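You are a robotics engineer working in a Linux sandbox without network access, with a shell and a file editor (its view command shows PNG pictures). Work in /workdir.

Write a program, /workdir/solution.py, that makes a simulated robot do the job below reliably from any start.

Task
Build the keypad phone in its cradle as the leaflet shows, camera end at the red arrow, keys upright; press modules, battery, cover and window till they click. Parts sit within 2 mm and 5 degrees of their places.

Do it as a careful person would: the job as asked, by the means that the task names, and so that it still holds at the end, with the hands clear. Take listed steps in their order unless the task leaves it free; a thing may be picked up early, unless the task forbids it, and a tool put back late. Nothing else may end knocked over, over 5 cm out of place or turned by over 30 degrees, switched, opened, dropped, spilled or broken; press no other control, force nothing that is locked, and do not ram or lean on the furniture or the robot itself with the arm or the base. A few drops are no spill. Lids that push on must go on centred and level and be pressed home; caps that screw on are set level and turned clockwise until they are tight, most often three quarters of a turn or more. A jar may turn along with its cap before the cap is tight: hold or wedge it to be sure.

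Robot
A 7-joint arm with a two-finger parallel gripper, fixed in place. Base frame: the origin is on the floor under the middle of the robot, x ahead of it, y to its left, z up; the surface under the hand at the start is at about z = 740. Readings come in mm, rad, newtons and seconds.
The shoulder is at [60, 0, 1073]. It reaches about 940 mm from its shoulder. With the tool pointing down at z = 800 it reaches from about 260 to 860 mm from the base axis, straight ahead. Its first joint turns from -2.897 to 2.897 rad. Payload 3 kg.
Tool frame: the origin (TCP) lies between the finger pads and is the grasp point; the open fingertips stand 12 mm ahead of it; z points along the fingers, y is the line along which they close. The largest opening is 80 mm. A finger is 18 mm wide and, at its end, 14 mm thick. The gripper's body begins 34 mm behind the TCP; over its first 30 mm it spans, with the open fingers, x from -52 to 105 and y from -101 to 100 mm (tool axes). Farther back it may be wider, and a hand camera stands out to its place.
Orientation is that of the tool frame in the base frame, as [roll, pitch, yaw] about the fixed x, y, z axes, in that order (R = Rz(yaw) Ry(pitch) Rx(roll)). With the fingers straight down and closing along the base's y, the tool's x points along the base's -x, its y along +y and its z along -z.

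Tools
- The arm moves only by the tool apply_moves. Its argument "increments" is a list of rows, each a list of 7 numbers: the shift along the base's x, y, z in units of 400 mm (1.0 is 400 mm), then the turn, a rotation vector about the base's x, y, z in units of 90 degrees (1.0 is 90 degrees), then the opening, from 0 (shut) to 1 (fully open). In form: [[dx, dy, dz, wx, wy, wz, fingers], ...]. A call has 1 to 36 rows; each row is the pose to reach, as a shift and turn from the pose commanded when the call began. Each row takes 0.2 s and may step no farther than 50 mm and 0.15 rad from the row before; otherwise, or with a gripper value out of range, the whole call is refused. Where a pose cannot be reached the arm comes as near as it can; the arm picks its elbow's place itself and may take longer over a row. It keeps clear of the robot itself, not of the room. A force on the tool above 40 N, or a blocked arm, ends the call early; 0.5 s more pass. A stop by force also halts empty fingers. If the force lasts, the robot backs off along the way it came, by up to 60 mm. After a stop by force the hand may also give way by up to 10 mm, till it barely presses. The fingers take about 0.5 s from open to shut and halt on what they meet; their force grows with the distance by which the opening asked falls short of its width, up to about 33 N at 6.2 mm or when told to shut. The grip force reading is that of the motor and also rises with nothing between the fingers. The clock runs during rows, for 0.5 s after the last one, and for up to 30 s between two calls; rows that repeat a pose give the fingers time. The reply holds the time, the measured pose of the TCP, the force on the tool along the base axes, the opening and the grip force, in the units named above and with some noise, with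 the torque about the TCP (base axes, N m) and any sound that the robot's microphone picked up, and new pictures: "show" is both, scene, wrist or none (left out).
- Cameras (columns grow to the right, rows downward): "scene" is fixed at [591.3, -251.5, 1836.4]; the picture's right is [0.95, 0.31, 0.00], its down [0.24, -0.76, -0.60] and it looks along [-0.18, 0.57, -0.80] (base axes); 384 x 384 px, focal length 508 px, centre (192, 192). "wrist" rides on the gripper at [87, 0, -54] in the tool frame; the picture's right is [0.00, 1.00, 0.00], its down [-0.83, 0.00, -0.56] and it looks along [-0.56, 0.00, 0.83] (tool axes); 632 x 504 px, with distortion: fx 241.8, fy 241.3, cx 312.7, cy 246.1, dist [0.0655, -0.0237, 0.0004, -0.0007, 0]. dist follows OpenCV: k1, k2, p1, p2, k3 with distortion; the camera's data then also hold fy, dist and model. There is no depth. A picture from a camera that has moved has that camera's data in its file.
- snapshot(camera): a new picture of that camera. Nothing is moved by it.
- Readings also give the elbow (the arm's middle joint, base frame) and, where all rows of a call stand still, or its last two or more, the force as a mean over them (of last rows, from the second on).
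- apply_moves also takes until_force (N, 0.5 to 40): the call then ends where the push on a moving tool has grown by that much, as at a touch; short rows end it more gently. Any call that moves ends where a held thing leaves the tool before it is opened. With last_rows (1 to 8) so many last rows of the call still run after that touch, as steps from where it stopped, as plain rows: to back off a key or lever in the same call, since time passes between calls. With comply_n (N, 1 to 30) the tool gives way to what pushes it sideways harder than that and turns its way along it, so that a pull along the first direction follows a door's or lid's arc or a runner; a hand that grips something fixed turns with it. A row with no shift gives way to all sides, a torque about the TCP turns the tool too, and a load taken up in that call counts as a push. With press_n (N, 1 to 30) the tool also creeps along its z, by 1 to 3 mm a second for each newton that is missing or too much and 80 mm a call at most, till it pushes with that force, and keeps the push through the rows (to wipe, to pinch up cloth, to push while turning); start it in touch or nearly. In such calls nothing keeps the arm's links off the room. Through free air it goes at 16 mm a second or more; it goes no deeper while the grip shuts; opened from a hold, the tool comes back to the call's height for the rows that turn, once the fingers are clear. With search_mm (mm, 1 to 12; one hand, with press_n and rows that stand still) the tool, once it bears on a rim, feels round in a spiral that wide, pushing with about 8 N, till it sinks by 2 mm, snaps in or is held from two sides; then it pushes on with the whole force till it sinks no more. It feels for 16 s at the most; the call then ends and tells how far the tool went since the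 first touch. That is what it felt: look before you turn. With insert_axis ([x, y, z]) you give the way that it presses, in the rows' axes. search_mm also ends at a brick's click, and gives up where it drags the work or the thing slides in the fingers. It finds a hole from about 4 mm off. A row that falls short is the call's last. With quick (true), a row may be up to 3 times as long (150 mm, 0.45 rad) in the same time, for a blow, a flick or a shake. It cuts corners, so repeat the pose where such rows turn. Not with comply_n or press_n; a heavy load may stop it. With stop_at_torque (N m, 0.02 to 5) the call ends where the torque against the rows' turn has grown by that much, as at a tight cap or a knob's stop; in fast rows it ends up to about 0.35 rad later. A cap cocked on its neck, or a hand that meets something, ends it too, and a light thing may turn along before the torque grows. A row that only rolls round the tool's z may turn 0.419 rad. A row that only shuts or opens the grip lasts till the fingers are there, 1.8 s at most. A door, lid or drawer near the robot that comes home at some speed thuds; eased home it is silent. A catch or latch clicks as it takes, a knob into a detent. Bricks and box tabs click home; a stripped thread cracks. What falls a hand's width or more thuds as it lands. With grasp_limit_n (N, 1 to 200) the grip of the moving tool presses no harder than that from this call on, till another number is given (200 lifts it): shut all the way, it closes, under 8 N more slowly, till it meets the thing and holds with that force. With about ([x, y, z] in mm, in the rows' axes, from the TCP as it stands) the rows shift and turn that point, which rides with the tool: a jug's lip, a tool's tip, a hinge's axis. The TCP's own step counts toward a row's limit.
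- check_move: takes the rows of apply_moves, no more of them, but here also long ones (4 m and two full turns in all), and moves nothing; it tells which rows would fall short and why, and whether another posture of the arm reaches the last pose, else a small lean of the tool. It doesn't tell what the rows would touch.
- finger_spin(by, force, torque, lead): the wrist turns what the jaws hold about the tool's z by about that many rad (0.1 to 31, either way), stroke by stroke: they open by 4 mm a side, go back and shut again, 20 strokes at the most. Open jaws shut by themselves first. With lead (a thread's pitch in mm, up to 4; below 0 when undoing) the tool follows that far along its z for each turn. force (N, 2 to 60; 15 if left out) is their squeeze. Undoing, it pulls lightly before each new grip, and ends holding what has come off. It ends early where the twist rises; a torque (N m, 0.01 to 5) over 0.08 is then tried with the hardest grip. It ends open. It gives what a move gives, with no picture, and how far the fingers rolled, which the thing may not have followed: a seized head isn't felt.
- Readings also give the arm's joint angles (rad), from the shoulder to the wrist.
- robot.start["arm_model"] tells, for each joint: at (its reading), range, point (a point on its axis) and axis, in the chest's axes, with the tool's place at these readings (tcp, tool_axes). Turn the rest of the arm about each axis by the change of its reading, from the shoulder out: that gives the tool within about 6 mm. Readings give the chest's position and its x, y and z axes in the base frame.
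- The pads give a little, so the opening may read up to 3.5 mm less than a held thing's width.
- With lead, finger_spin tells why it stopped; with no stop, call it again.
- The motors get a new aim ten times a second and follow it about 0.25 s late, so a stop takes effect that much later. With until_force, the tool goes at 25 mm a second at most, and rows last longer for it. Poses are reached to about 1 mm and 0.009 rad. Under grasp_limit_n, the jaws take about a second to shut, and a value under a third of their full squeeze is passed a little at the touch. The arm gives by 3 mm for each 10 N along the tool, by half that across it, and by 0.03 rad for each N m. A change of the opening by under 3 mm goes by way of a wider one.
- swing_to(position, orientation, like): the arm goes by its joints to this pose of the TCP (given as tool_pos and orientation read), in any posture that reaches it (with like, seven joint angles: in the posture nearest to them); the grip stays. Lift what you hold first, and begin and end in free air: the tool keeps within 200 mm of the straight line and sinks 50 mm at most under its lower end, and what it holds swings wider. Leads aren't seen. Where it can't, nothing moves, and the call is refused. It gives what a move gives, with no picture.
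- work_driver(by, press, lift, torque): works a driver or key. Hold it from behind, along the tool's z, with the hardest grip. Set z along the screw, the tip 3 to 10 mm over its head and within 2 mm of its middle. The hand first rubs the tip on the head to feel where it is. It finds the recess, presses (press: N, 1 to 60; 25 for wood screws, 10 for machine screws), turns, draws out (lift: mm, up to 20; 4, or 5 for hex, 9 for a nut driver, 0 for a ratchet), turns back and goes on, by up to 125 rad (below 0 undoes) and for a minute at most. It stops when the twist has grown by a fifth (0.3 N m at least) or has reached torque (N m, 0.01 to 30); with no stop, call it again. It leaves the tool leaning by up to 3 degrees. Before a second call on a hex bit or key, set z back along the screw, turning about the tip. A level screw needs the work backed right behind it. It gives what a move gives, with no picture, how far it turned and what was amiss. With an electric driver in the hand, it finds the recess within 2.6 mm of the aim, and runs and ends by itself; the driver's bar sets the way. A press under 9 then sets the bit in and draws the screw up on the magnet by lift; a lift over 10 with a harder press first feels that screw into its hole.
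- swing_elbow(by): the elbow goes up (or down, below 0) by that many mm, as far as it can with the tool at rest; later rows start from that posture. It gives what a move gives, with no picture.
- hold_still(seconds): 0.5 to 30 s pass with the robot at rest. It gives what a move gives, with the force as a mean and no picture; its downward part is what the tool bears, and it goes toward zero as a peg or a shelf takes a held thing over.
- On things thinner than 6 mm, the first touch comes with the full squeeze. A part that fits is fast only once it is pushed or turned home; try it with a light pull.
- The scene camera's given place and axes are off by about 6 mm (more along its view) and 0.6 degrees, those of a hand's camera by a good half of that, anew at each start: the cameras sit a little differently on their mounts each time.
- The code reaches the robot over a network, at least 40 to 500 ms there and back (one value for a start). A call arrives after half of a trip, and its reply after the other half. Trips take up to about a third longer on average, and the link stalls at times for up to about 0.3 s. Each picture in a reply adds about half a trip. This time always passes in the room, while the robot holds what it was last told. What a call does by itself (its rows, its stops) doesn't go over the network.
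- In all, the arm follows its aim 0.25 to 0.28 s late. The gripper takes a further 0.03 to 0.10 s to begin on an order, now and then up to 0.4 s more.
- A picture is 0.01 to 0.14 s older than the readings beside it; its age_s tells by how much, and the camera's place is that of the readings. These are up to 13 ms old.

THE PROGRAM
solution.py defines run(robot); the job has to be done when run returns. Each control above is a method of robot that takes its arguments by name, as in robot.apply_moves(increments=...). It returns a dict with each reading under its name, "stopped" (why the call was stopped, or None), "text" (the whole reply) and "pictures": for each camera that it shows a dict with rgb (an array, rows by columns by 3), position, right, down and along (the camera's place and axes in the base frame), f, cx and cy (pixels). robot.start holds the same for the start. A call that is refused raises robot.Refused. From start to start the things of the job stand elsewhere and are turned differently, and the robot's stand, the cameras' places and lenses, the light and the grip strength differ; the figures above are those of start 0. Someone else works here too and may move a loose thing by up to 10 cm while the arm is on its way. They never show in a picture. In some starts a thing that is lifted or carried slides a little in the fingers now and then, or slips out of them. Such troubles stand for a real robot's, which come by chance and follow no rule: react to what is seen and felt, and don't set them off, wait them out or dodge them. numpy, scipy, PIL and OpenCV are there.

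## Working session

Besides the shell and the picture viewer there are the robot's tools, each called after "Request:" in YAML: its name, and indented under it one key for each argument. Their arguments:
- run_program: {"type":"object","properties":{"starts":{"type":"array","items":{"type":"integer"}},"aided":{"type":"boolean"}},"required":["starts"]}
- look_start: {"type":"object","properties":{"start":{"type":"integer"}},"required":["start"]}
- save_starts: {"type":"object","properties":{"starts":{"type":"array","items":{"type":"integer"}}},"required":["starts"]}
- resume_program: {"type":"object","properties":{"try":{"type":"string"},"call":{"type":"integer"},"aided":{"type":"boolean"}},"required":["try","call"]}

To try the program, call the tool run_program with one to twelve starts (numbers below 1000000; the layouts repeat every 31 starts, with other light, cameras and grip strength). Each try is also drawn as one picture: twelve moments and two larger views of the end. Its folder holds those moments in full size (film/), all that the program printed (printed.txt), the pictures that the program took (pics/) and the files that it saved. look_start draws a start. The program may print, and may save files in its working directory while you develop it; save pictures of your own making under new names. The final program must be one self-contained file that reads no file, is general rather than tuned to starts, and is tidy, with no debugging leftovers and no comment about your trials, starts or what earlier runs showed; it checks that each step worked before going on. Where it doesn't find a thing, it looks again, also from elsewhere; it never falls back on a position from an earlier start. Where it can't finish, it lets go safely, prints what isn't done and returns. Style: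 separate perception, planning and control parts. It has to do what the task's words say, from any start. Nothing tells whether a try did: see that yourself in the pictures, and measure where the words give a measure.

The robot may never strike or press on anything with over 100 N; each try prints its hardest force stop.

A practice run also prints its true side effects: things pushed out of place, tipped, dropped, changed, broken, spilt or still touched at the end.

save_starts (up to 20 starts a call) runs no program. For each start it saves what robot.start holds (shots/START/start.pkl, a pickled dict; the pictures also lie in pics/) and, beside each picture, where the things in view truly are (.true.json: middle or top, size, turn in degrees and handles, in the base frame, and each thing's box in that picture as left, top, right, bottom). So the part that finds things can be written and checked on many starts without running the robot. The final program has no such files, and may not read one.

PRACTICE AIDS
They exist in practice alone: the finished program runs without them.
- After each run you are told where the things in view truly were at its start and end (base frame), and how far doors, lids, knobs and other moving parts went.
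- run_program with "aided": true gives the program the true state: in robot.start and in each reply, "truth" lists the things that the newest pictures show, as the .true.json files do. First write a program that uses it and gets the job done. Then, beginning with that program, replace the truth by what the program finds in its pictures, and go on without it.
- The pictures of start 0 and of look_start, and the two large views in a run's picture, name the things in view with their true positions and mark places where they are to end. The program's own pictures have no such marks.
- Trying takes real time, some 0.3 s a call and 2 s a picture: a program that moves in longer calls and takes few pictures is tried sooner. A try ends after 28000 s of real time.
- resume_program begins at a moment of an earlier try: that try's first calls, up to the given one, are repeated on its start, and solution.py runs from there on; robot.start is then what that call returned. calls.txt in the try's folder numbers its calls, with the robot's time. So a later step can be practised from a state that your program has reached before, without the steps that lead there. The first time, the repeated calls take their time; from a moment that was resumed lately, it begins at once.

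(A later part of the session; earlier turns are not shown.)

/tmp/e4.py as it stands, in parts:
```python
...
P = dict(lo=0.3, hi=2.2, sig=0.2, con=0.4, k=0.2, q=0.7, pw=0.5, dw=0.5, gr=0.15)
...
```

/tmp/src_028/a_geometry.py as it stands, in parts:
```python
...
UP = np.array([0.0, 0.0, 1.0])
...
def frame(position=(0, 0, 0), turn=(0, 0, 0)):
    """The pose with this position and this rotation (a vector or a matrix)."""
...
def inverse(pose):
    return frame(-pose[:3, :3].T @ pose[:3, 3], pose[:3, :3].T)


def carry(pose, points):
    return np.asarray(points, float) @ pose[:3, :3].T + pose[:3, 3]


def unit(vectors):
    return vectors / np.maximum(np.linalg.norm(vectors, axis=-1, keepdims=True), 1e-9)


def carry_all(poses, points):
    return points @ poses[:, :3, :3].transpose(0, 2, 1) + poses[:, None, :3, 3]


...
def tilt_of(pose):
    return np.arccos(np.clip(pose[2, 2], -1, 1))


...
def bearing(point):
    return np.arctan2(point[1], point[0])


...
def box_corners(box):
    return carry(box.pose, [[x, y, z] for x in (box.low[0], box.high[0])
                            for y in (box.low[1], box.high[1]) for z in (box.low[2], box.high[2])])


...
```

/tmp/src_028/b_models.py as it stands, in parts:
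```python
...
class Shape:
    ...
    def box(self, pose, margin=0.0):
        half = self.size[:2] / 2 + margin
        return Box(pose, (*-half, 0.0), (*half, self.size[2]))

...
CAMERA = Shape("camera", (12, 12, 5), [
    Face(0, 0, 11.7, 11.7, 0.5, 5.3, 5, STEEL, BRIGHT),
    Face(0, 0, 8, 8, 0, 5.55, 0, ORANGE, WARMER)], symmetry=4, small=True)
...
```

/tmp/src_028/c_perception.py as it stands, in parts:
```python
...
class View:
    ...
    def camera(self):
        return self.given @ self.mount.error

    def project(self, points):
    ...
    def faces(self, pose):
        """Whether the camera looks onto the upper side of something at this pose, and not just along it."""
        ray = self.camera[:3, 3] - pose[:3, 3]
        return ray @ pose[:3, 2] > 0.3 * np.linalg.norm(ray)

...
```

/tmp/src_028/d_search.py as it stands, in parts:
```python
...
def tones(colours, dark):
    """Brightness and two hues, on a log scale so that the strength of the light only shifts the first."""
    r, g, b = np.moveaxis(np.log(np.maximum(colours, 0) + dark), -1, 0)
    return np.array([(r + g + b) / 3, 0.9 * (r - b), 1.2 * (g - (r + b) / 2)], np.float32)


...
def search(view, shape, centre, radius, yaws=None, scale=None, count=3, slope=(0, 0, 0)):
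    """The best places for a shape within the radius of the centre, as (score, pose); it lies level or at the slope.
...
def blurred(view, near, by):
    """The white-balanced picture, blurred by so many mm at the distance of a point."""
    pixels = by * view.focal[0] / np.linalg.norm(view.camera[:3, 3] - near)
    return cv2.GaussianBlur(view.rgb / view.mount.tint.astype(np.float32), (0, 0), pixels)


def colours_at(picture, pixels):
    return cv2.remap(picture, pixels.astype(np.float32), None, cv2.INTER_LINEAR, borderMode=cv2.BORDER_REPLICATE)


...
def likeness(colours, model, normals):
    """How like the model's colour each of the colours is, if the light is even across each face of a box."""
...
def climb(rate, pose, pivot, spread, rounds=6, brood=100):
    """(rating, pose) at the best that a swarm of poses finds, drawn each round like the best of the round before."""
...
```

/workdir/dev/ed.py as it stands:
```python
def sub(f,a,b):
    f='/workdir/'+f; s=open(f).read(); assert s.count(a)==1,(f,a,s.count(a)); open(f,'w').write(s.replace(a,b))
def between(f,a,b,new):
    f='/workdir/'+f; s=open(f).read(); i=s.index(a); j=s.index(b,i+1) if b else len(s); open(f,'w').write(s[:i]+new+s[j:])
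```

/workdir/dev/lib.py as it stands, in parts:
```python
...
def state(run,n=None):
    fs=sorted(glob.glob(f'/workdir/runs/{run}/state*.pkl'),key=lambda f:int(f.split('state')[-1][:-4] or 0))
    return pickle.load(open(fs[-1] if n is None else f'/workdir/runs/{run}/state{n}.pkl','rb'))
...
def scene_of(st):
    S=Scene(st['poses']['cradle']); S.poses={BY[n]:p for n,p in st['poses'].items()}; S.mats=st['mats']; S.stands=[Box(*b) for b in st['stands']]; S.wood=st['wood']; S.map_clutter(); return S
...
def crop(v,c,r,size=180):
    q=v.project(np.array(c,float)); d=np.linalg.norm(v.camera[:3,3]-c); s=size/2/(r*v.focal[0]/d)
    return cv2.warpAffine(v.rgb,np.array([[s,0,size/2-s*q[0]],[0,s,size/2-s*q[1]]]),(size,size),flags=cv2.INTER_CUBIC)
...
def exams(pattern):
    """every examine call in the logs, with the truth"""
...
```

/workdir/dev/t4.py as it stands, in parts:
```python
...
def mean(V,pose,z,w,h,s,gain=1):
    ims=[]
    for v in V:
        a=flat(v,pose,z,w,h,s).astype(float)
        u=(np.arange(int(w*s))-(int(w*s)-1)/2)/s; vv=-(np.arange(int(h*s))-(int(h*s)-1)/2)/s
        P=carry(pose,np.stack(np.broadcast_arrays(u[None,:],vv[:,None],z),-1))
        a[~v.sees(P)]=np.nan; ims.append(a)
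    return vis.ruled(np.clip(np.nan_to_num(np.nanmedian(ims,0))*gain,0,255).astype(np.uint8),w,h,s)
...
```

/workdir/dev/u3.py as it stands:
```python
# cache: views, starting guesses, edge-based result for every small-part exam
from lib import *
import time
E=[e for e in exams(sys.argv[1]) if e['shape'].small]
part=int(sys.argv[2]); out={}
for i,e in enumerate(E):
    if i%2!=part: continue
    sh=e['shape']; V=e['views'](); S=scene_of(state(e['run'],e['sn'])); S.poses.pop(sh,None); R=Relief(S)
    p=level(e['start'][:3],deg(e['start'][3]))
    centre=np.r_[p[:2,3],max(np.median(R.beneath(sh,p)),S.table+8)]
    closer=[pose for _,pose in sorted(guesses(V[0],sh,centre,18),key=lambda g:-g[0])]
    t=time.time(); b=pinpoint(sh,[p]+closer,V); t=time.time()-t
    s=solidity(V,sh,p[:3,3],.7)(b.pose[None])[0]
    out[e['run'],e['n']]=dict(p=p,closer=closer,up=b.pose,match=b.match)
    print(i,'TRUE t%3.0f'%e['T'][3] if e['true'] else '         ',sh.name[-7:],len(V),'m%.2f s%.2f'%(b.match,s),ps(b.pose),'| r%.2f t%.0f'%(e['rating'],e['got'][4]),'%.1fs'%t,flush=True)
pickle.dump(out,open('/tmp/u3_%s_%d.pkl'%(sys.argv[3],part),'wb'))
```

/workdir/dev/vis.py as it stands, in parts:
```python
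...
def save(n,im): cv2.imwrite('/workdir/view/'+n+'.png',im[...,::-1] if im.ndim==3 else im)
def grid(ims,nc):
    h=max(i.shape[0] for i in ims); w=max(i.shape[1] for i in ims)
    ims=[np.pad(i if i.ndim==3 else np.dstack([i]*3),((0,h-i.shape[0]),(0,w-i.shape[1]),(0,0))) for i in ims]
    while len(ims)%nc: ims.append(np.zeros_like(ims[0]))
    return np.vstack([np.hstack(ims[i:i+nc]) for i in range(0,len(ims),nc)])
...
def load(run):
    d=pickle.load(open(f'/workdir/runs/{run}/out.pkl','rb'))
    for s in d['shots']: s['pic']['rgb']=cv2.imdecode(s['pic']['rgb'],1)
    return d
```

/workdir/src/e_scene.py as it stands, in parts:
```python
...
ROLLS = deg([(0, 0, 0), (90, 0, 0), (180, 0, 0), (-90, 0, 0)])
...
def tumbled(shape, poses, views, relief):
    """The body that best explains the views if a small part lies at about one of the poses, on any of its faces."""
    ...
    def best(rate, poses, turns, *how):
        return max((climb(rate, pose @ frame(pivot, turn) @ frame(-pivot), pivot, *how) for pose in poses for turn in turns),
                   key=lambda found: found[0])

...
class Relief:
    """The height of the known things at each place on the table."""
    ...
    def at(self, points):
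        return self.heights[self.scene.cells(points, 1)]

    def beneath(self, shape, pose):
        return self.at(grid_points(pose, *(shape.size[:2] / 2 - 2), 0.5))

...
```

View /workdir/view/a.png

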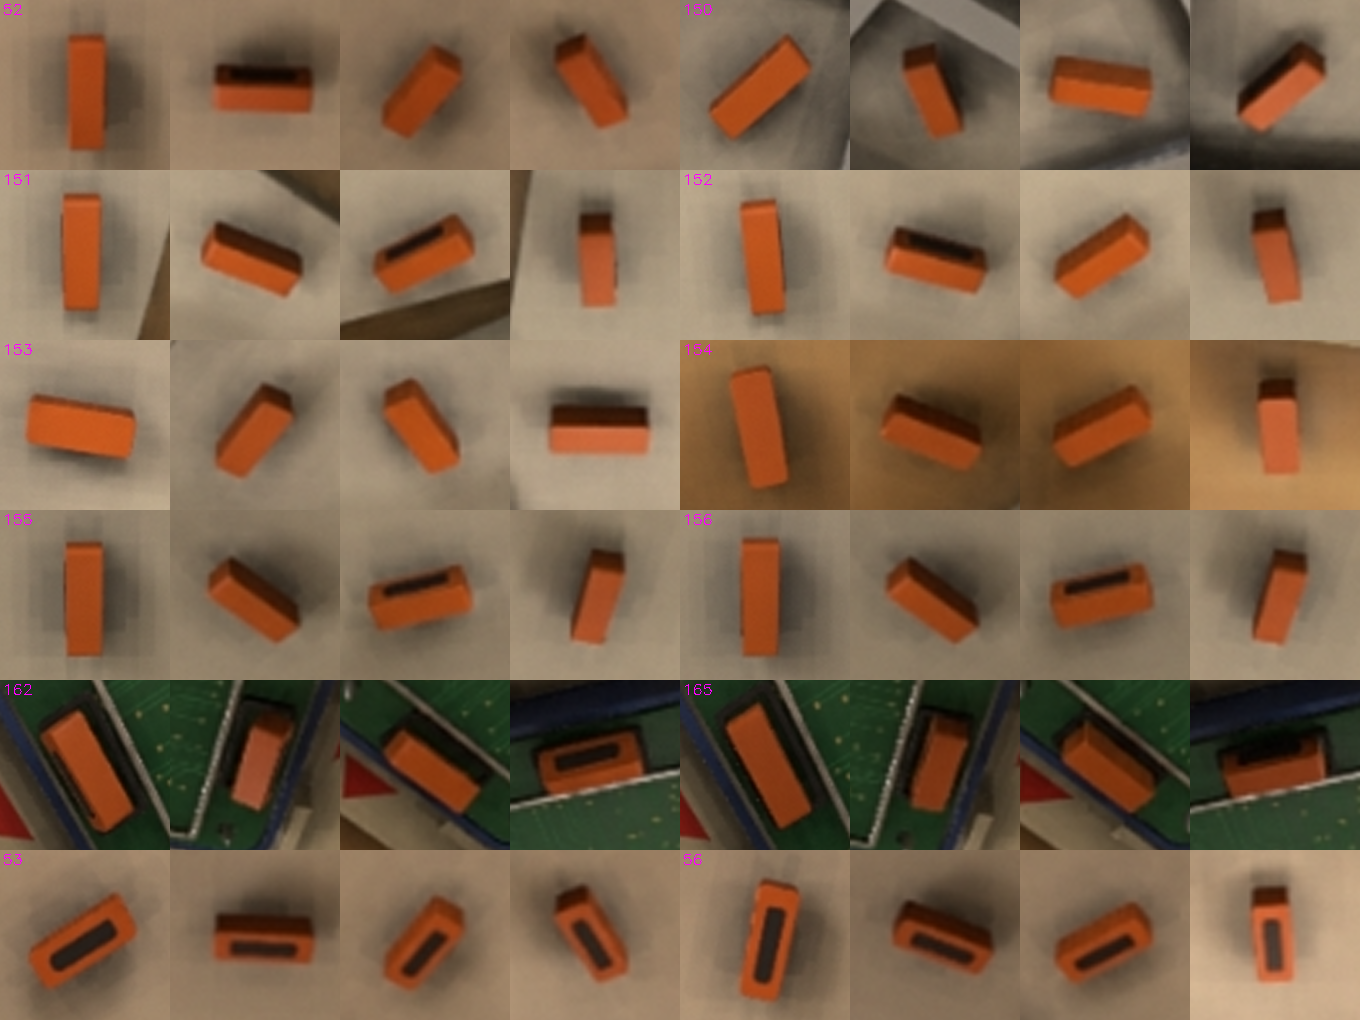

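```bash
cd /workdir/dev; export OMP_NUM_THREADS=1 OPENBLAS_NUM_THREADS=1; sed -i '/s=solidity(V/d; s/m%.2f s%.2f.%(b.match,s)/m%.2f'"'"'%b.match/' u3.py; (python u3.py '028_*' 0 c >/tmp/u3_0.txt & python u3.py '028_*' 1 c > /tmp/u3_1.txt; wait); ls /tmp/u3_*
cat > u5.py <<'E'
from lib import *
part=int(sys.argv[1]); P=eval('dict(%s)'%sys.argv[2]); pat='02[678]_*'
C={}
for f in glob.glob('/tmp/u3_*.pkl'): C.update(pickle.load(open(f,'rb')))
E=[e for e in exams(pat) if e['shape'].small]
for i,e in enumerate(E):
    c=C.get((e['run'],e['n']))
    if i%2!=part or not c or c['match']>.8 or e['nv']<3 or i in (69,72,77,80,85,43,46,119): continue
    if P.get('only') and not e['true']: continue
    sh=e['shape']; V=e['views'](); S=scene_of(state(e['run'],e['sn'])); S.poses.pop(sh,None); R=Relief(S); b=tumbled(sh,[c['p']]+c['closer'][:5],V,R)
    low=box_corners(sh.box(b.pose))[:,2].min()-R.beneath(sh,b.pose).min(); ctr=carry(b.pose,sh.size[2]/2*UP)
    print(i,'TRUE t%3.0f'%e['T'][3] if e['true'] else 'false',sh.name[-7:],'m%.2f r%.2f'%(c['match'],b.rating),'t%.0f'%np.degrees(tilt_of(b.pose)),'up%.0f'%np.degrees(bearing(b.pose[:3,2])),'low%.1f'%low,
      'err %.1f %.1f %.1f'%tuple(ctr-np.r_[e['T'][:2],e['T'][4:6].mean()]) if e['true'] else '',flush=True)
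E
cat > u5.sh <<'E'
export OMP_NUM_THREADS=1 OPENBLAS_NUM_THREADS=1
python u5.py 0 "$1" > /tmp/u5_0.txt & python u5.py 1 "$1" > /tmp/u5_1.txt; wait
cat /tmp/u5_0.txt /tmp/u5_1.txt | sort -n > /tmp/u5_$2.txt
E
time sh u5.sh "" old; grep TRUE /tmp/u5_old.txt; grep false /tmp/u5_old.txt | awk '{r=substr($5,2)+0; if(r>0.5)print}'
```

```text
/tmp/u3_0.txt
/tmp/u3_1.txt
/tmp/u3_a_0.pkl
/tmp/u3_a_1.pkl
/tmp/u3_c_0.pkl
/tmp/u3_c_1.pkl
9 TRUE t  0 camera m0.74 r0.46 t60 up-86 low7.0 err 1.2 0.9 2.9
18 TRUE t180 speaker m0.42 r0.75 t180 up-64 low0.7 err 0.7 -0.1 0.9
20 TRUE t180 speaker m0.42 r0.75 t180 up-41 low0.8 err 1.1 -0.1 1.1
26 TRUE t 90 n motor m0.39 r0.78 t90 up45 low0.2 err 0.9 0.1 0.4
40 TRUE t 90 speaker m0.43 r0.87 t90 up-45 low0.0 err 0.2 0.2 0.3
42 TRUE t 90 n motor m0.36 r0.65 t90 up135 low-0.2 err 0.8 0.8 0.1
44 TRUE t 90 n motor m0.40 r0.70 t90 up135 low0.3 err 0.3 1.1 0.6
48 TRUE t 90 n motor m0.53 r0.79 t90 up45 low0.1 err 0.4 0.2 0.4
52 TRUE t 90 arpiece m0.51 r0.78 t180 up-120 low0.8 err 0.9 0.9 0.6
58 TRUE t 90 camera m0.29 r0.63 t90 up137 low0.6 err -0.4 -0.4 0.9
67 TRUE t173 ng port m0.68 r0.78 t180 up170 low-0.9 err 0.3 0.1 0.7
68 TRUE t173 ng port m0.67 r0.83 t180 up-131 low-0.3 err -0.0 -0.2 1.3
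70 TRUE t180 ng port m0.68 r0.75 t180 up33 low-1.7 err 0.3 -0.5 0.9
74 TRUE t180 ng port m0.64 r0.76 t180 up-106 low-1.6 err -0.9 0.0 1.0
83 TRUE t180 ng port m0.70 r0.75 t180 up-78 low-1.6 err -0.3 -0.6 1.1
87 TRUE t 90 speaker m0.38 r0.89 t90 up-44 low0.2 err -0.6 -0.0 0.4
89 TRUE t 90 n motor m0.36 r0.78 t90 up135 low0.4 err -0.2 -0.1 0.6
118 TRUE t 90 ng port m0.55 r0.68 t90 up135 low0.3 err 0.1 0.9 0.5
121 TRUE t 90 n motor m0.44 r0.76 t90 up136 low0.2 err 0.3 0.4 0.4
126 TRUE t 90 camera m0.28 r0.71 t90 up138 low0.7 err 0.5 -1.0 0.0
131 TRUE t 90 camera m0.31 r0.65 t90 up137 low0.7 err 0.5 0.9 0.7
134 TRUE t 90 ng port m0.73 r0.59 t90 up45 low0.8 err 0.4 0.6 0.7
135 TRUE t 90 ng port m0.66 r0.59 t90 up45 low0.8 err 0.5 0.6 0.8
146 TRUE t 90 speaker m0.42 r0.93 t90 up135 low0.4 err 0.7 0.0 0.5
148 TRUE t 90 n motor m0.46 r0.77 t90 up47 low0.5 err 0.4 0.1 0.6
150 TRUE t 90 arpiece m0.49 r0.72 t180 up-102 low1.0 err 0.8 -0.5 0.6
151 TRUE t 90 arpiece m0.47 r0.73 t180 up-102 low1.0 err 0.1 -0.7 0.6
152 TRUE t 90 arpiece m0.49 r0.73 t180 up-4 low1.1 err 0.6 0.1 0.7
153 TRUE t180 arpiece m0.51 r0.79 t180 up-20 low0.8 err 0.4 -0.5 0.9
154 TRUE t180 arpiece m0.38 r0.77 t180 up-59 low0.5 err 0.8 -0.3 0.6
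155 TRUE t 90 arpiece m0.43 r0.74 t180 up-92 low1.1 err 0.5 0.0 0.7
156 TRUE t 90 arpiece m0.42 r0.74 t180 up-123 low1.0 err 0.6 -0.3 0.6
157 TRUE t 90 camera m0.27 r0.62 t90 up133 low0.5 err -1.0 0.1 -0.1
159 TRUE t 90 speaker m0.40 r0.85 t90 up134 low0.5 err -0.8 0.9 -0.2
162 TRUE t 67 arpiece m0.60 r0.67 t180 up-129 low-0.6 err -1.6 0.8 0.3
163 TRUE t 67 arpiece m0.52 r0.62 t180 up-136 low-0.2 err -1.5 0.3 0.6
165 TRUE t 90 arpiece m0.53 r0.78 t180 up-137 low-1.6 err -0.5 0.6 0.2
10 false camera m0.24 r0.51 t180 up-61 low-2.0 
33 false camera m0.41 r0.53 t180 up30 low-1.0 
125 false n motor m0.51 r0.16 t180 up-157 low-4.3 
real	1m11.610s
user	2m14.760s
sys	0m0.891s
```

```bash
cd /workdir/dev; export OMP_NUM_THREADS=1 OPENBLAS_NUM_THREADS=1; cp -r ../src /tmp/src_031; cat > p4.py <<'E'
from ed import *
between('src/d_search.py','@lru_cache(maxsize=10)\ndef skin','def likeness','''# A small part as a box about its middle.  plain: points on its faces, with their normals; mark: points on the mark
# that it has on top, then as many beside that; edges: points on its edges, with the summed normals of the faces there.
Skin = namedtuple("Skin", "plain normals mark edges corners")


@lru_cache(maxsize=10)
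def skin_of(shape):
    half, mark = shape.size / 2, shape.faces[1]
    points = np.stack(np.meshgrid(*(np.linspace(-h, h, int(2.2 * np.sqrt(h)) + 3) for h in half)), -1).reshape(-1, 3)
    normals = np.sign(points) * (np.abs(points) > half - 1e-6)
    on_face, on_edge = (np.abs(normals).sum(1) == count for count in (1, 2))
    on_face &= (np.abs(points[:, :2]) > (mark.width / 2 + 0.7, mark.length / 2 + 0.7)).any(1) | (points[:, 2] < 0)
    across = np.r_[np.array([-0.35, -0.12, 0.12, 0.35]) * mark.width, np.array([-1, -1, 1, 1]) * (half[0] / 2 + mark.width / 4)]
    marked = np.array([(x, y * mark.length, half[2]) for x in across for y in (-0.2, 0.2)])
    return Skin(points[on_face], normals[on_face], marked, points[on_edge], normals[on_edge])


''')
between('src/d_search.py','def solidity','def climb','''def markedness(colours, shape):
    """How much of the contrast between a small part's mark and its body is seen in colours on and beside the mark."""
    body, mark = (tones(np.array(face.colour), 0.1) for face in shape.faces)
    on, beside = (part.mean(-1) for part in np.split(tones(colours, P.get('dark',0.07)), 2, -1))
    return (mark - body) @ (on - beside) / np.sum((mark - body) ** 2)


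def solidity(views, shape, near, width, relief):
    """A function that rates many poses of a tumbled small part at once, from 0 to 1: by its colours on the faces that
    each view would show, by the contrast over `width` to either side of its outline, and by whether it rests on something."""
    skin = skin_of(shape)
    unmarked = 0.4 if shape is CAMERA else P.get('un',0.85)     # many things look like plain steel
    pictures = [blurred(view, near, 0.3 * width) / view.white for view in views]

    def rate(poses):
        poses = poses @ frame(shape.size[2] / 2 * UP)
        alike, shown, marked, mark_shown, distinct = 0, 1e-9, 0.2 * unmarked, 0.2, 0
        for view, picture in zip(views, pictures):
            rays = unit(np.einsum("pi,pij->pj", view.camera[:3, 3] - poses[:, :3, 3], poses[:, :3, :3]))
            across = np.cross(1 - np.abs(skin.corners), rays[:, None])
            across = width * unit(across * np.sum(across * skin.corners, -1, keepdims=True))
            plain, mark, inner, outer = (colours_at(picture, view.project(carry_all(poses, points)))
                                         for points in (skin.plain, skin.mark, skin.edges - across, skin.edges + across))
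            weights, weight = np.maximum(rays @ skin.normals.T - 0.15, 0), np.maximum(rays[:, 2] - 0.15, 0)
            alike += np.mean(weights * likeness(plain, shape.faces[0].colour, skin.normals), 1)
            shown += weights.mean(1)
            marked += weight * P.get('top',1.3) * np.tanh(P.get('k',1.5) * np.maximum(markedness(mark, shape), 0))
            mark_shown += weight
            contrast = np.linalg.norm(inner - outer, axis=-1) / ((inner + outer).mean(-1) / 2 + 0.2)
            distinct += np.average(np.tanh(contrast / 0.4), 1, np.sum(skin.corners * rays[:, None] > 0, -1) == 1)
        outline_points = carry_all(poses, skin.edges)
        gap = np.quantile(outline_points[..., 2] - relief.at(outline_points), 0.1, axis=1)
        return (alike / shown * np.sqrt(marked / mark_shown * distinct / len(views))
                * (0.7 + 0.3 * np.exp(-(gap / 4) ** 2)) * (poses[:, 2, 2] < 0.7))
    return rate


''')
E
python p4.py; sed -i "s/P=eval('dict(%s)'%sys.argv\[2\])/P=eval('dict(%s)'%sys.argv[2]); import lib; lib.P=P/" u5.py
cat > u9.py <<'E'
import sys,re
T=[{int(l.split()[0]):l for l in open('/tmp/u5_%s.txt'%t)} for t in sys.argv[1:]]
for i,l in T[0].items():
    g=[re.search(r' r(\S+) t(\S+) up(\S+) low(\S+)',t[i]).groups() for t in T if i in t]
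    if 'TRUE' in l or any(float(x[0])>.5 and float(x[3])>-3.6 for x in g): print(l.split(' m0')[0].ljust(24),' | '.join('r%s t%3s %4s'%x[:3] for x in g))
E
time sh u5.sh "" a; python u9.py old a
```

```text
9 TRUE t  0 camera       r0.46 t 60  -86 | r0.49 t 56 -124
10 false camera          r0.51 t180  -61 | r0.51 t180  -61
18 TRUE t180 speaker     r0.75 t180  -64 | r0.75 t180  -64
20 TRUE t180 speaker     r0.75 t180  -41 | r0.75 t180  -41
26 TRUE t 90 n motor     r0.78 t 90   45 | r0.74 t 90   45
33 false camera          r0.53 t180   30 | r0.53 t180   30
40 TRUE t 90 speaker     r0.87 t 90  -45 | r0.93 t 90  -45
42 TRUE t 90 n motor     r0.65 t 90  135 | r0.62 t 90  136
44 TRUE t 90 n motor     r0.70 t 90  135 | r0.66 t 90  134
48 TRUE t 90 n motor     r0.79 t 90   45 | r0.77 t 90   44
52 TRUE t 90 arpiece     r0.78 t180 -120 | r0.78 t180 -120
58 TRUE t 90 camera      r0.63 t 90  137 | r0.64 t 90  137
67 TRUE t173 ng port     r0.78 t180  170 | r0.78 t180  170
68 TRUE t173 ng port     r0.83 t180 -131 | r0.83 t180 -131
70 TRUE t180 ng port     r0.75 t180   33 | r0.75 t180   33
74 TRUE t180 ng port     r0.76 t180 -106 | r0.76 t180 -106
83 TRUE t180 ng port     r0.75 t180  -78 | r0.75 t180  -78
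87 TRUE t 90 speaker     r0.89 t 90  -44 | r0.95 t 90  -44
89 TRUE t 90 n motor     r0.78 t 90  135 | r0.78 t 90  137
99 false camera          r0.44 t180  107 | r0.51 t 90  140
100 false camera         r0.44 t115  -43 | r0.51 t 90  139
118 TRUE t 90 ng port    r0.68 t 90  135 | r0.70 t 90  135
121 TRUE t 90 n motor    r0.76 t 90  136 | r0.74 t 90  138
126 TRUE t 90 camera     r0.71 t 90  138 | r0.72 t 90  138
131 TRUE t 90 camera     r0.65 t 90  137 | r0.66 t 90  137
134 TRUE t 90 ng port    r0.59 t 90   45 | r0.77 t 90   45
135 TRUE t 90 ng port    r0.59 t 90   45 | r0.77 t 90   46
146 TRUE t 90 speaker    r0.93 t 90  135 | r0.94 t 90  135
148 TRUE t 90 n motor    r0.77 t 90   47 | r0.70 t 90   47
150 TRUE t 90 arpiece    r0.72 t180 -102 | r0.72 t180 -102
151 TRUE t 90 arpiece    r0.73 t180 -102 | r0.73 t180 -102
152 TRUE t 90 arpiece    r0.73 t180   -4 | r0.73 t180   -4
153 TRUE t180 arpiece    r0.79 t180  -20 | r0.79 t180  -20
154 TRUE t180 arpiece    r0.77 t180  -59 | r0.77 t180  -59
155 TRUE t 90 arpiece    r0.74 t180  -92 | r0.75 t 90  -44
156 TRUE t 90 arpiece    r0.74 t180 -123 | r0.77 t 90  -44
157 TRUE t 90 camera     r0.62 t 90  133 | r0.63 t 90  132
159 TRUE t 90 speaker    r0.85 t 90  134 | r0.96 t 90  134
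162 TRUE t 67 arpiece    r0.67 t180 -129 | r0.72 t 90   43
163 TRUE t 67 arpiece    r0.62 t180 -136 | r0.72 t 90   45
165 TRUE t 90 arpiece    r0.78 t180 -137 | r0.78 t180 -155
real	1m15.023s
user	2m22.365s
sys	0m0.904s
```

```bash
cd /workdir/dev; export OMP_NUM_THREADS=1 OPENBLAS_NUM_THREADS=1; cat > u10.py <<'E'
from lib import *
import lib; lib.P={}
C={}
for f in glob.glob('/tmp/u3_*.pkl'): C.update(pickle.load(open(f,'rb')))
E=[e for e in exams('02[678]_*') if e['shape'].small]; ims=[]
for i in map(int,sys.argv[1:]):
    e=E[i]; c=C[e['run'],e['n']]; sh=e['shape']; V=e['views'](); piv=sh.size[2]/2*UP
    S=scene_of(state(e['run'],e['sn'])); S.poses.pop(sh,None); R=Relief(S); b=tumbled(sh,[c['p']]+c['closer'][:5],V,R)
    rate=solidity(V,sh,b.pose[:3,3],.7,R); sk=skin_of(sh); best=(0,)
    for turn in ROLLS:
        p=b.pose@frame(piv,turn)@frame(-piv)
        if p[2,2]>.7: continue
        r,p=climb(rate,p,piv,(.7,.7,1.5,1e-6,1e-6,.05),5,64); q=p@frame(piv); t=''
        for v in V:
            ray=unit(carry(inverse(q),v.camera[:3,3])); pic_=blurred(v,q[:3,3],.21)/v.white
            w=np.maximum(sk.normals@ray-.15,0); L=likeness(colours_at(pic_,v.project(carry(q,sk.plain))[None]),sh.faces[0].colour,sk.normals)[0]
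            t+=' L%.2f'%(w@L/w.sum())
            if ray[2]>.15: t+=' (w%.2f e%.2f)'%(ray[2]-.15,markedness(colours_at(pic_,v.project(carry(q,sk.mark))[None]),sh)[0])
        print(i,'t%.0f r%.2f'%(np.degrees(tilt_of(p)),r),t)
        if p[2,2]>-.5 and r>best[0]: best=(r,q)
    pose=best[1]; ctr=pose[:3,3]
    for v in V:
        r=max(sh.size)*.7; N=300; im=crop(v,ctr,r,N); s=N/2/(r*v.focal[0]/np.linalg.norm(v.camera[:3,3]-ctr)); q0=v.project(ctr); pic_=blurred(v,ctr,.21)/v.white
        ray=unit(carry(inverse(pose),v.camera[:3,3])); px=v.project(carry(pose,sk.plain)); L=likeness(colours_at(pic_,px[None]),sh.faces[0].colour,sk.normals)[0]; w=np.maximum(sk.normals@ray-.15,0)
        for q,l in zip(px[w>0],L[w>0]): cv2.circle(im,tuple(((q-q0)*s+N/2).astype(int).tolist()),2,(int(255*(1-l)),int(255*l),0),-1)
        if ray[2]>.15:
            for q in v.project(carry(pose,sk.mark)): cv2.circle(im,tuple(((q-q0)*s+N/2).astype(int).tolist()),2,(0,100,255),-1)
        cv2.putText(im,'%d'%i,(2,14),0,.5,(255,0,255),1); ims.append(im)
save('a',grid(ims,4))
E
python u10.py 52 150 151 152 153
```

```text
52 t180 r0.67  L0.89 L0.62 L0.85 L0.80
52 t90 r0.64  L0.91 L0.76 (w0.48 e0.31) L0.87 L0.81
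52 t90 r0.43  L0.91 L0.62 L0.89 (w0.21 e-0.11) L0.83 (w0.12 e-0.09)
150 t180 r0.62  L0.88 L0.81 L0.83 L0.44
150 t90 r0.50  L0.92 L0.83 (w0.06 e-0.11) L0.85 L0.41 (w0.28 e0.18)
150 t90 r0.33  L0.94 (w0.06 e-0.01) L0.81 L0.92 (w0.49 e-0.04) L0.42
151 t180 r0.60  L0.87 L0.78 L0.63 L0.54
151 t90 r0.39  L0.87 L0.79 (w0.43 e0.07) L0.62 L0.56
151 t90 r0.57  L0.89 L0.79 L0.84 (w0.40 e0.30) L0.51
152 t180 r0.62  L0.87 L0.65 L0.82 L0.57
152 t90 r0.59  L0.86 L0.81 (w0.46 e0.34) L0.82 L0.56
152 t90 r0.38  L0.87 L0.63 L0.83 (w0.32 e-0.04) L0.54 (w0.00 e-0.01)
153 t180 r0.67  L0.88 L0.79 L0.83 L0.60
153 t90 r0.38  L0.93 (w0.09 e-0.04) L0.82 (w0.19 e-0.07) L0.87 (w0.15 e-0.10) L0.56
153 t90 r0.35  L0.89 L0.78 L0.85 L0.40 (w0.52 e-0.04)
```

View /workdir/view/a.png

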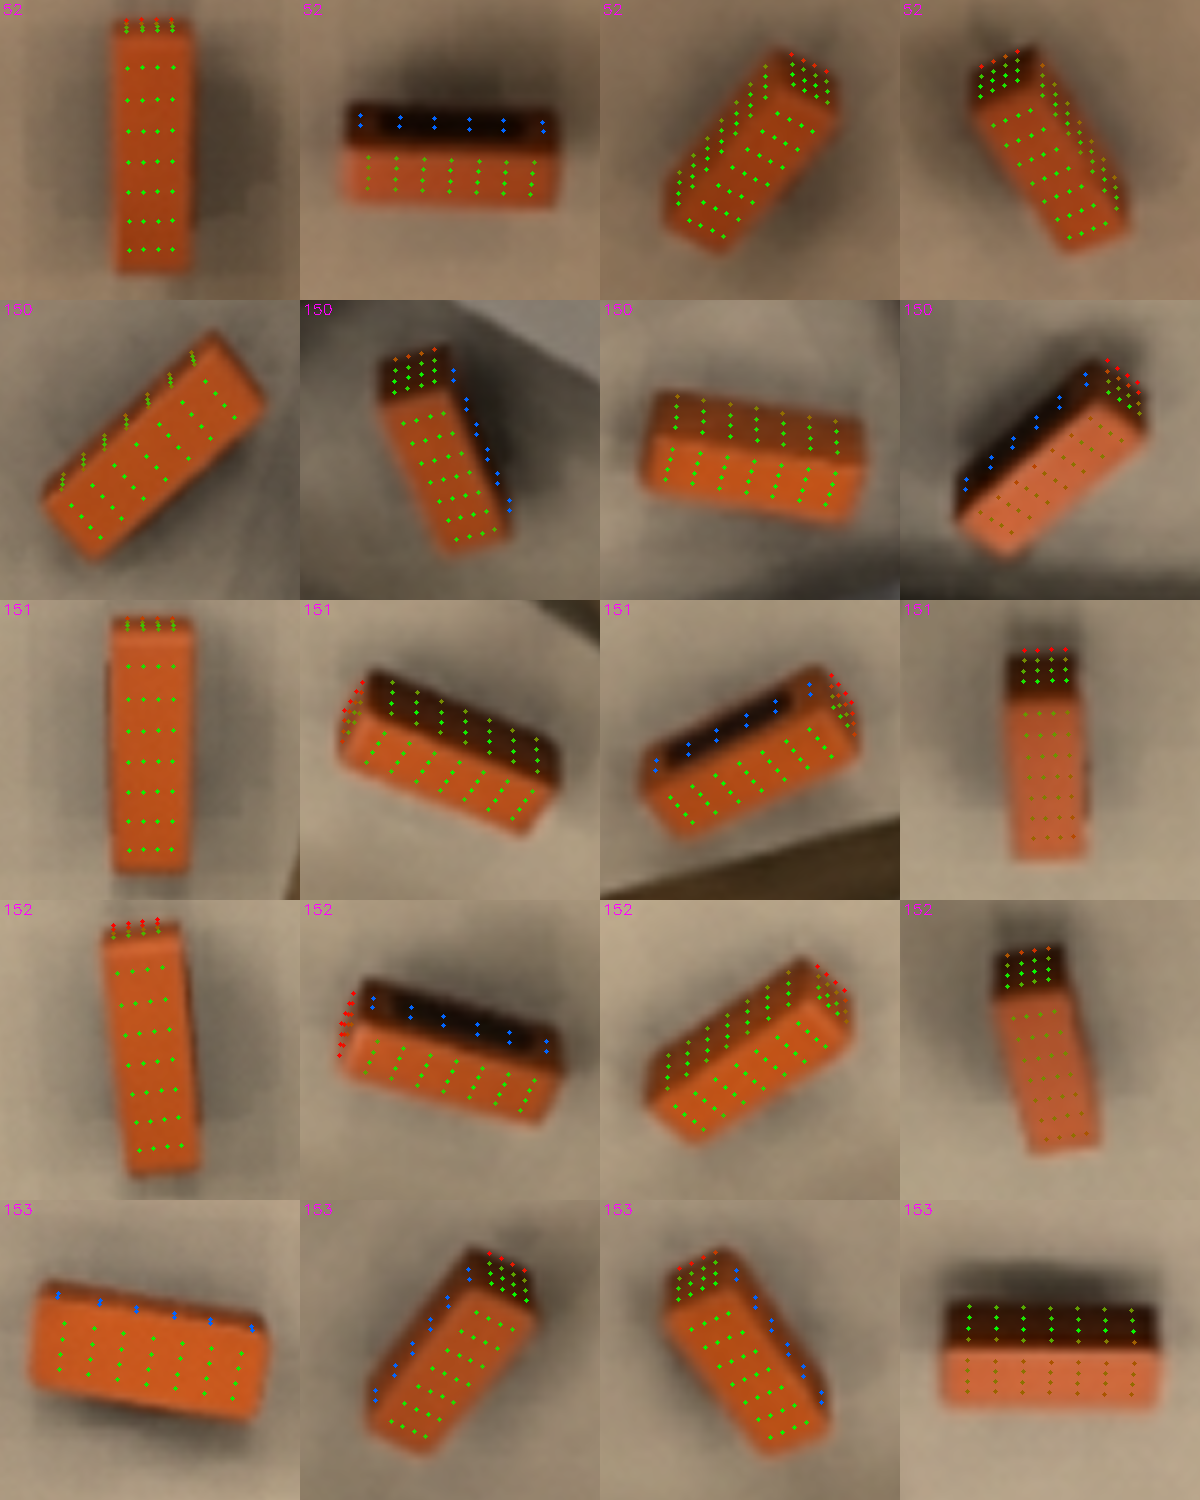

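```bash
cd /workdir/dev; export OMP_NUM_THREADS=1 OPENBLAS_NUM_THREADS=1; sh u5.sh "dark=.02,k=3,top=1.1" b;  sh u5.sh "dark=.02,k=4,top=1.05,un=.8" c; python u9.py old b c
```

```text
9 TRUE t  0 camera       r0.46 t 60  -86 | r0.51 t 46  135 | r0.50 t 46  136
10 false camera          r0.51 t180  -61 | r0.51 t180  -61 | r0.51 t180  -61
18 TRUE t180 speaker     r0.75 t180  -64 | r0.75 t180  -64 | r0.73 t180  -64
20 TRUE t180 speaker     r0.75 t180  -41 | r0.75 t180  -41 | r0.73 t180  -41
26 TRUE t 90 n motor     r0.78 t 90   45 | r0.83 t 90   45 | r0.82 t 90   45
33 false camera          r0.53 t180   30 | r0.57 t 80   35 | r0.55 t 90   35
40 TRUE t 90 speaker     r0.87 t 90  -45 | r0.91 t 90  -45 | r0.89 t 90  -45
42 TRUE t 90 n motor     r0.65 t 90  135 | r0.69 t 90  136 | r0.69 t 90  135
44 TRUE t 90 n motor     r0.70 t 90  135 | r0.74 t 90  135 | r0.74 t 90  135
48 TRUE t 90 n motor     r0.79 t 90   45 | r0.85 t 90   45 | r0.84 t 90   44
52 TRUE t 90 arpiece     r0.78 t180 -120 | r0.80 t 90  136 | r0.82 t 90  136
58 TRUE t 90 camera      r0.63 t 90  137 | r0.68 t 90  137 | r0.67 t 90  137
67 TRUE t173 ng port     r0.78 t180  170 | r0.78 t180  170 | r0.76 t180  170
68 TRUE t173 ng port     r0.83 t180 -131 | r0.83 t180 -131 | r0.81 t180 -131
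70 TRUE t180 ng port     r0.75 t180   33 | r0.75 t180   33 | r0.73 t180   33
74 TRUE t180 ng port     r0.76 t180 -106 | r0.76 t180 -106 | r0.74 t180 -106
83 TRUE t180 ng port     r0.75 t180  -78 | r0.75 t180  -78 | r0.73 t180  -78
87 TRUE t 90 speaker     r0.89 t 90  -44 | r0.92 t 90  -44 | r0.90 t 90  -45
89 TRUE t 90 n motor     r0.78 t 90  135 | r0.83 t 90  136 | r0.83 t 90  136
95 false camera          r0.47 t112  -43 | r0.58 t 90  147 | r0.56 t 90  131
97 false camera          r0.44 t180  -22 | r0.44 t180  -22 | r0.58 t 90  143
99 false camera          r0.44 t180  107 | r0.56 t 90  139 | r0.56 t 90  139
100 false camera         r0.44 t115  -43 | r0.55 t 90  137 | r0.55 t 90  138
102 false camera         r0.48 t119  -45 | r0.57 t 76  130 | r0.57 t 90  133
104 false camera         r0.41 t137  137 | r0.55 t 90  131 | r0.56 t 91  132
105 false camera         r0.44 t111  -45 | r0.44 t 90  140 | r0.60 t 68  136
118 TRUE t 90 ng port    r0.68 t 90  135 | r0.72 t 90  134 | r0.70 t 90  134
121 TRUE t 90 n motor    r0.76 t 90  136 | r0.81 t 90  137 | r0.80 t 90  137
126 TRUE t 90 camera     r0.71 t 90  138 | r0.77 t 90  138 | r0.75 t 90  138
131 TRUE t 90 camera     r0.65 t 90  137 | r0.70 t 90  139 | r0.69 t 90  138
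134 TRUE t 90 ng port    r0.59 t 90   45 | r0.79 t 90   45 | r0.77 t 90   45
135 TRUE t 90 ng port    r0.59 t 90   45 | r0.80 t 90   46 | r0.78 t 90   46
146 TRUE t 90 speaker    r0.93 t 90  135 | r0.97 t 90  135 | r0.96 t 90  135
148 TRUE t 90 n motor    r0.77 t 90   47 | r0.79 t 90   47 | r0.79 t 90   48
150 TRUE t 90 arpiece    r0.72 t180 -102 | r0.72 t180 -102 | r0.71 t180 -102
151 TRUE t 90 arpiece    r0.73 t180 -102 | r0.75 t 90  -44 | r0.77 t 90  -44
152 TRUE t 90 arpiece    r0.73 t180   -4 | r0.78 t 90  143 | r0.79 t 90  142
153 TRUE t180 arpiece    r0.79 t180  -20 | r0.79 t180  -20 | r0.77 t180  -20
154 TRUE t180 arpiece    r0.77 t180  -59 | r0.77 t180  -59 | r0.75 t180  -59
155 TRUE t 90 arpiece    r0.74 t180  -92 | r0.82 t 90  -44 | r0.84 t 90  -44
156 TRUE t 90 arpiece    r0.74 t180 -123 | r0.84 t 90  -44 | r0.85 t 90  -45
157 TRUE t 90 camera     r0.62 t 90  133 | r0.65 t 90  133 | r0.67 t 90  133
159 TRUE t 90 speaker    r0.85 t 90  134 | r0.92 t 90  134 | r0.90 t 90  134
162 TRUE t 67 arpiece    r0.67 t180 -129 | r0.75 t 90   44 | r0.76 t 90   46
163 TRUE t 67 arpiece    r0.62 t180 -136 | r0.75 t 90   45 | r0.74 t 90   46
165 TRUE t 90 arpiece    r0.78 t180 -137 | r0.83 t 90   45 | r0.83 t 90   45
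```

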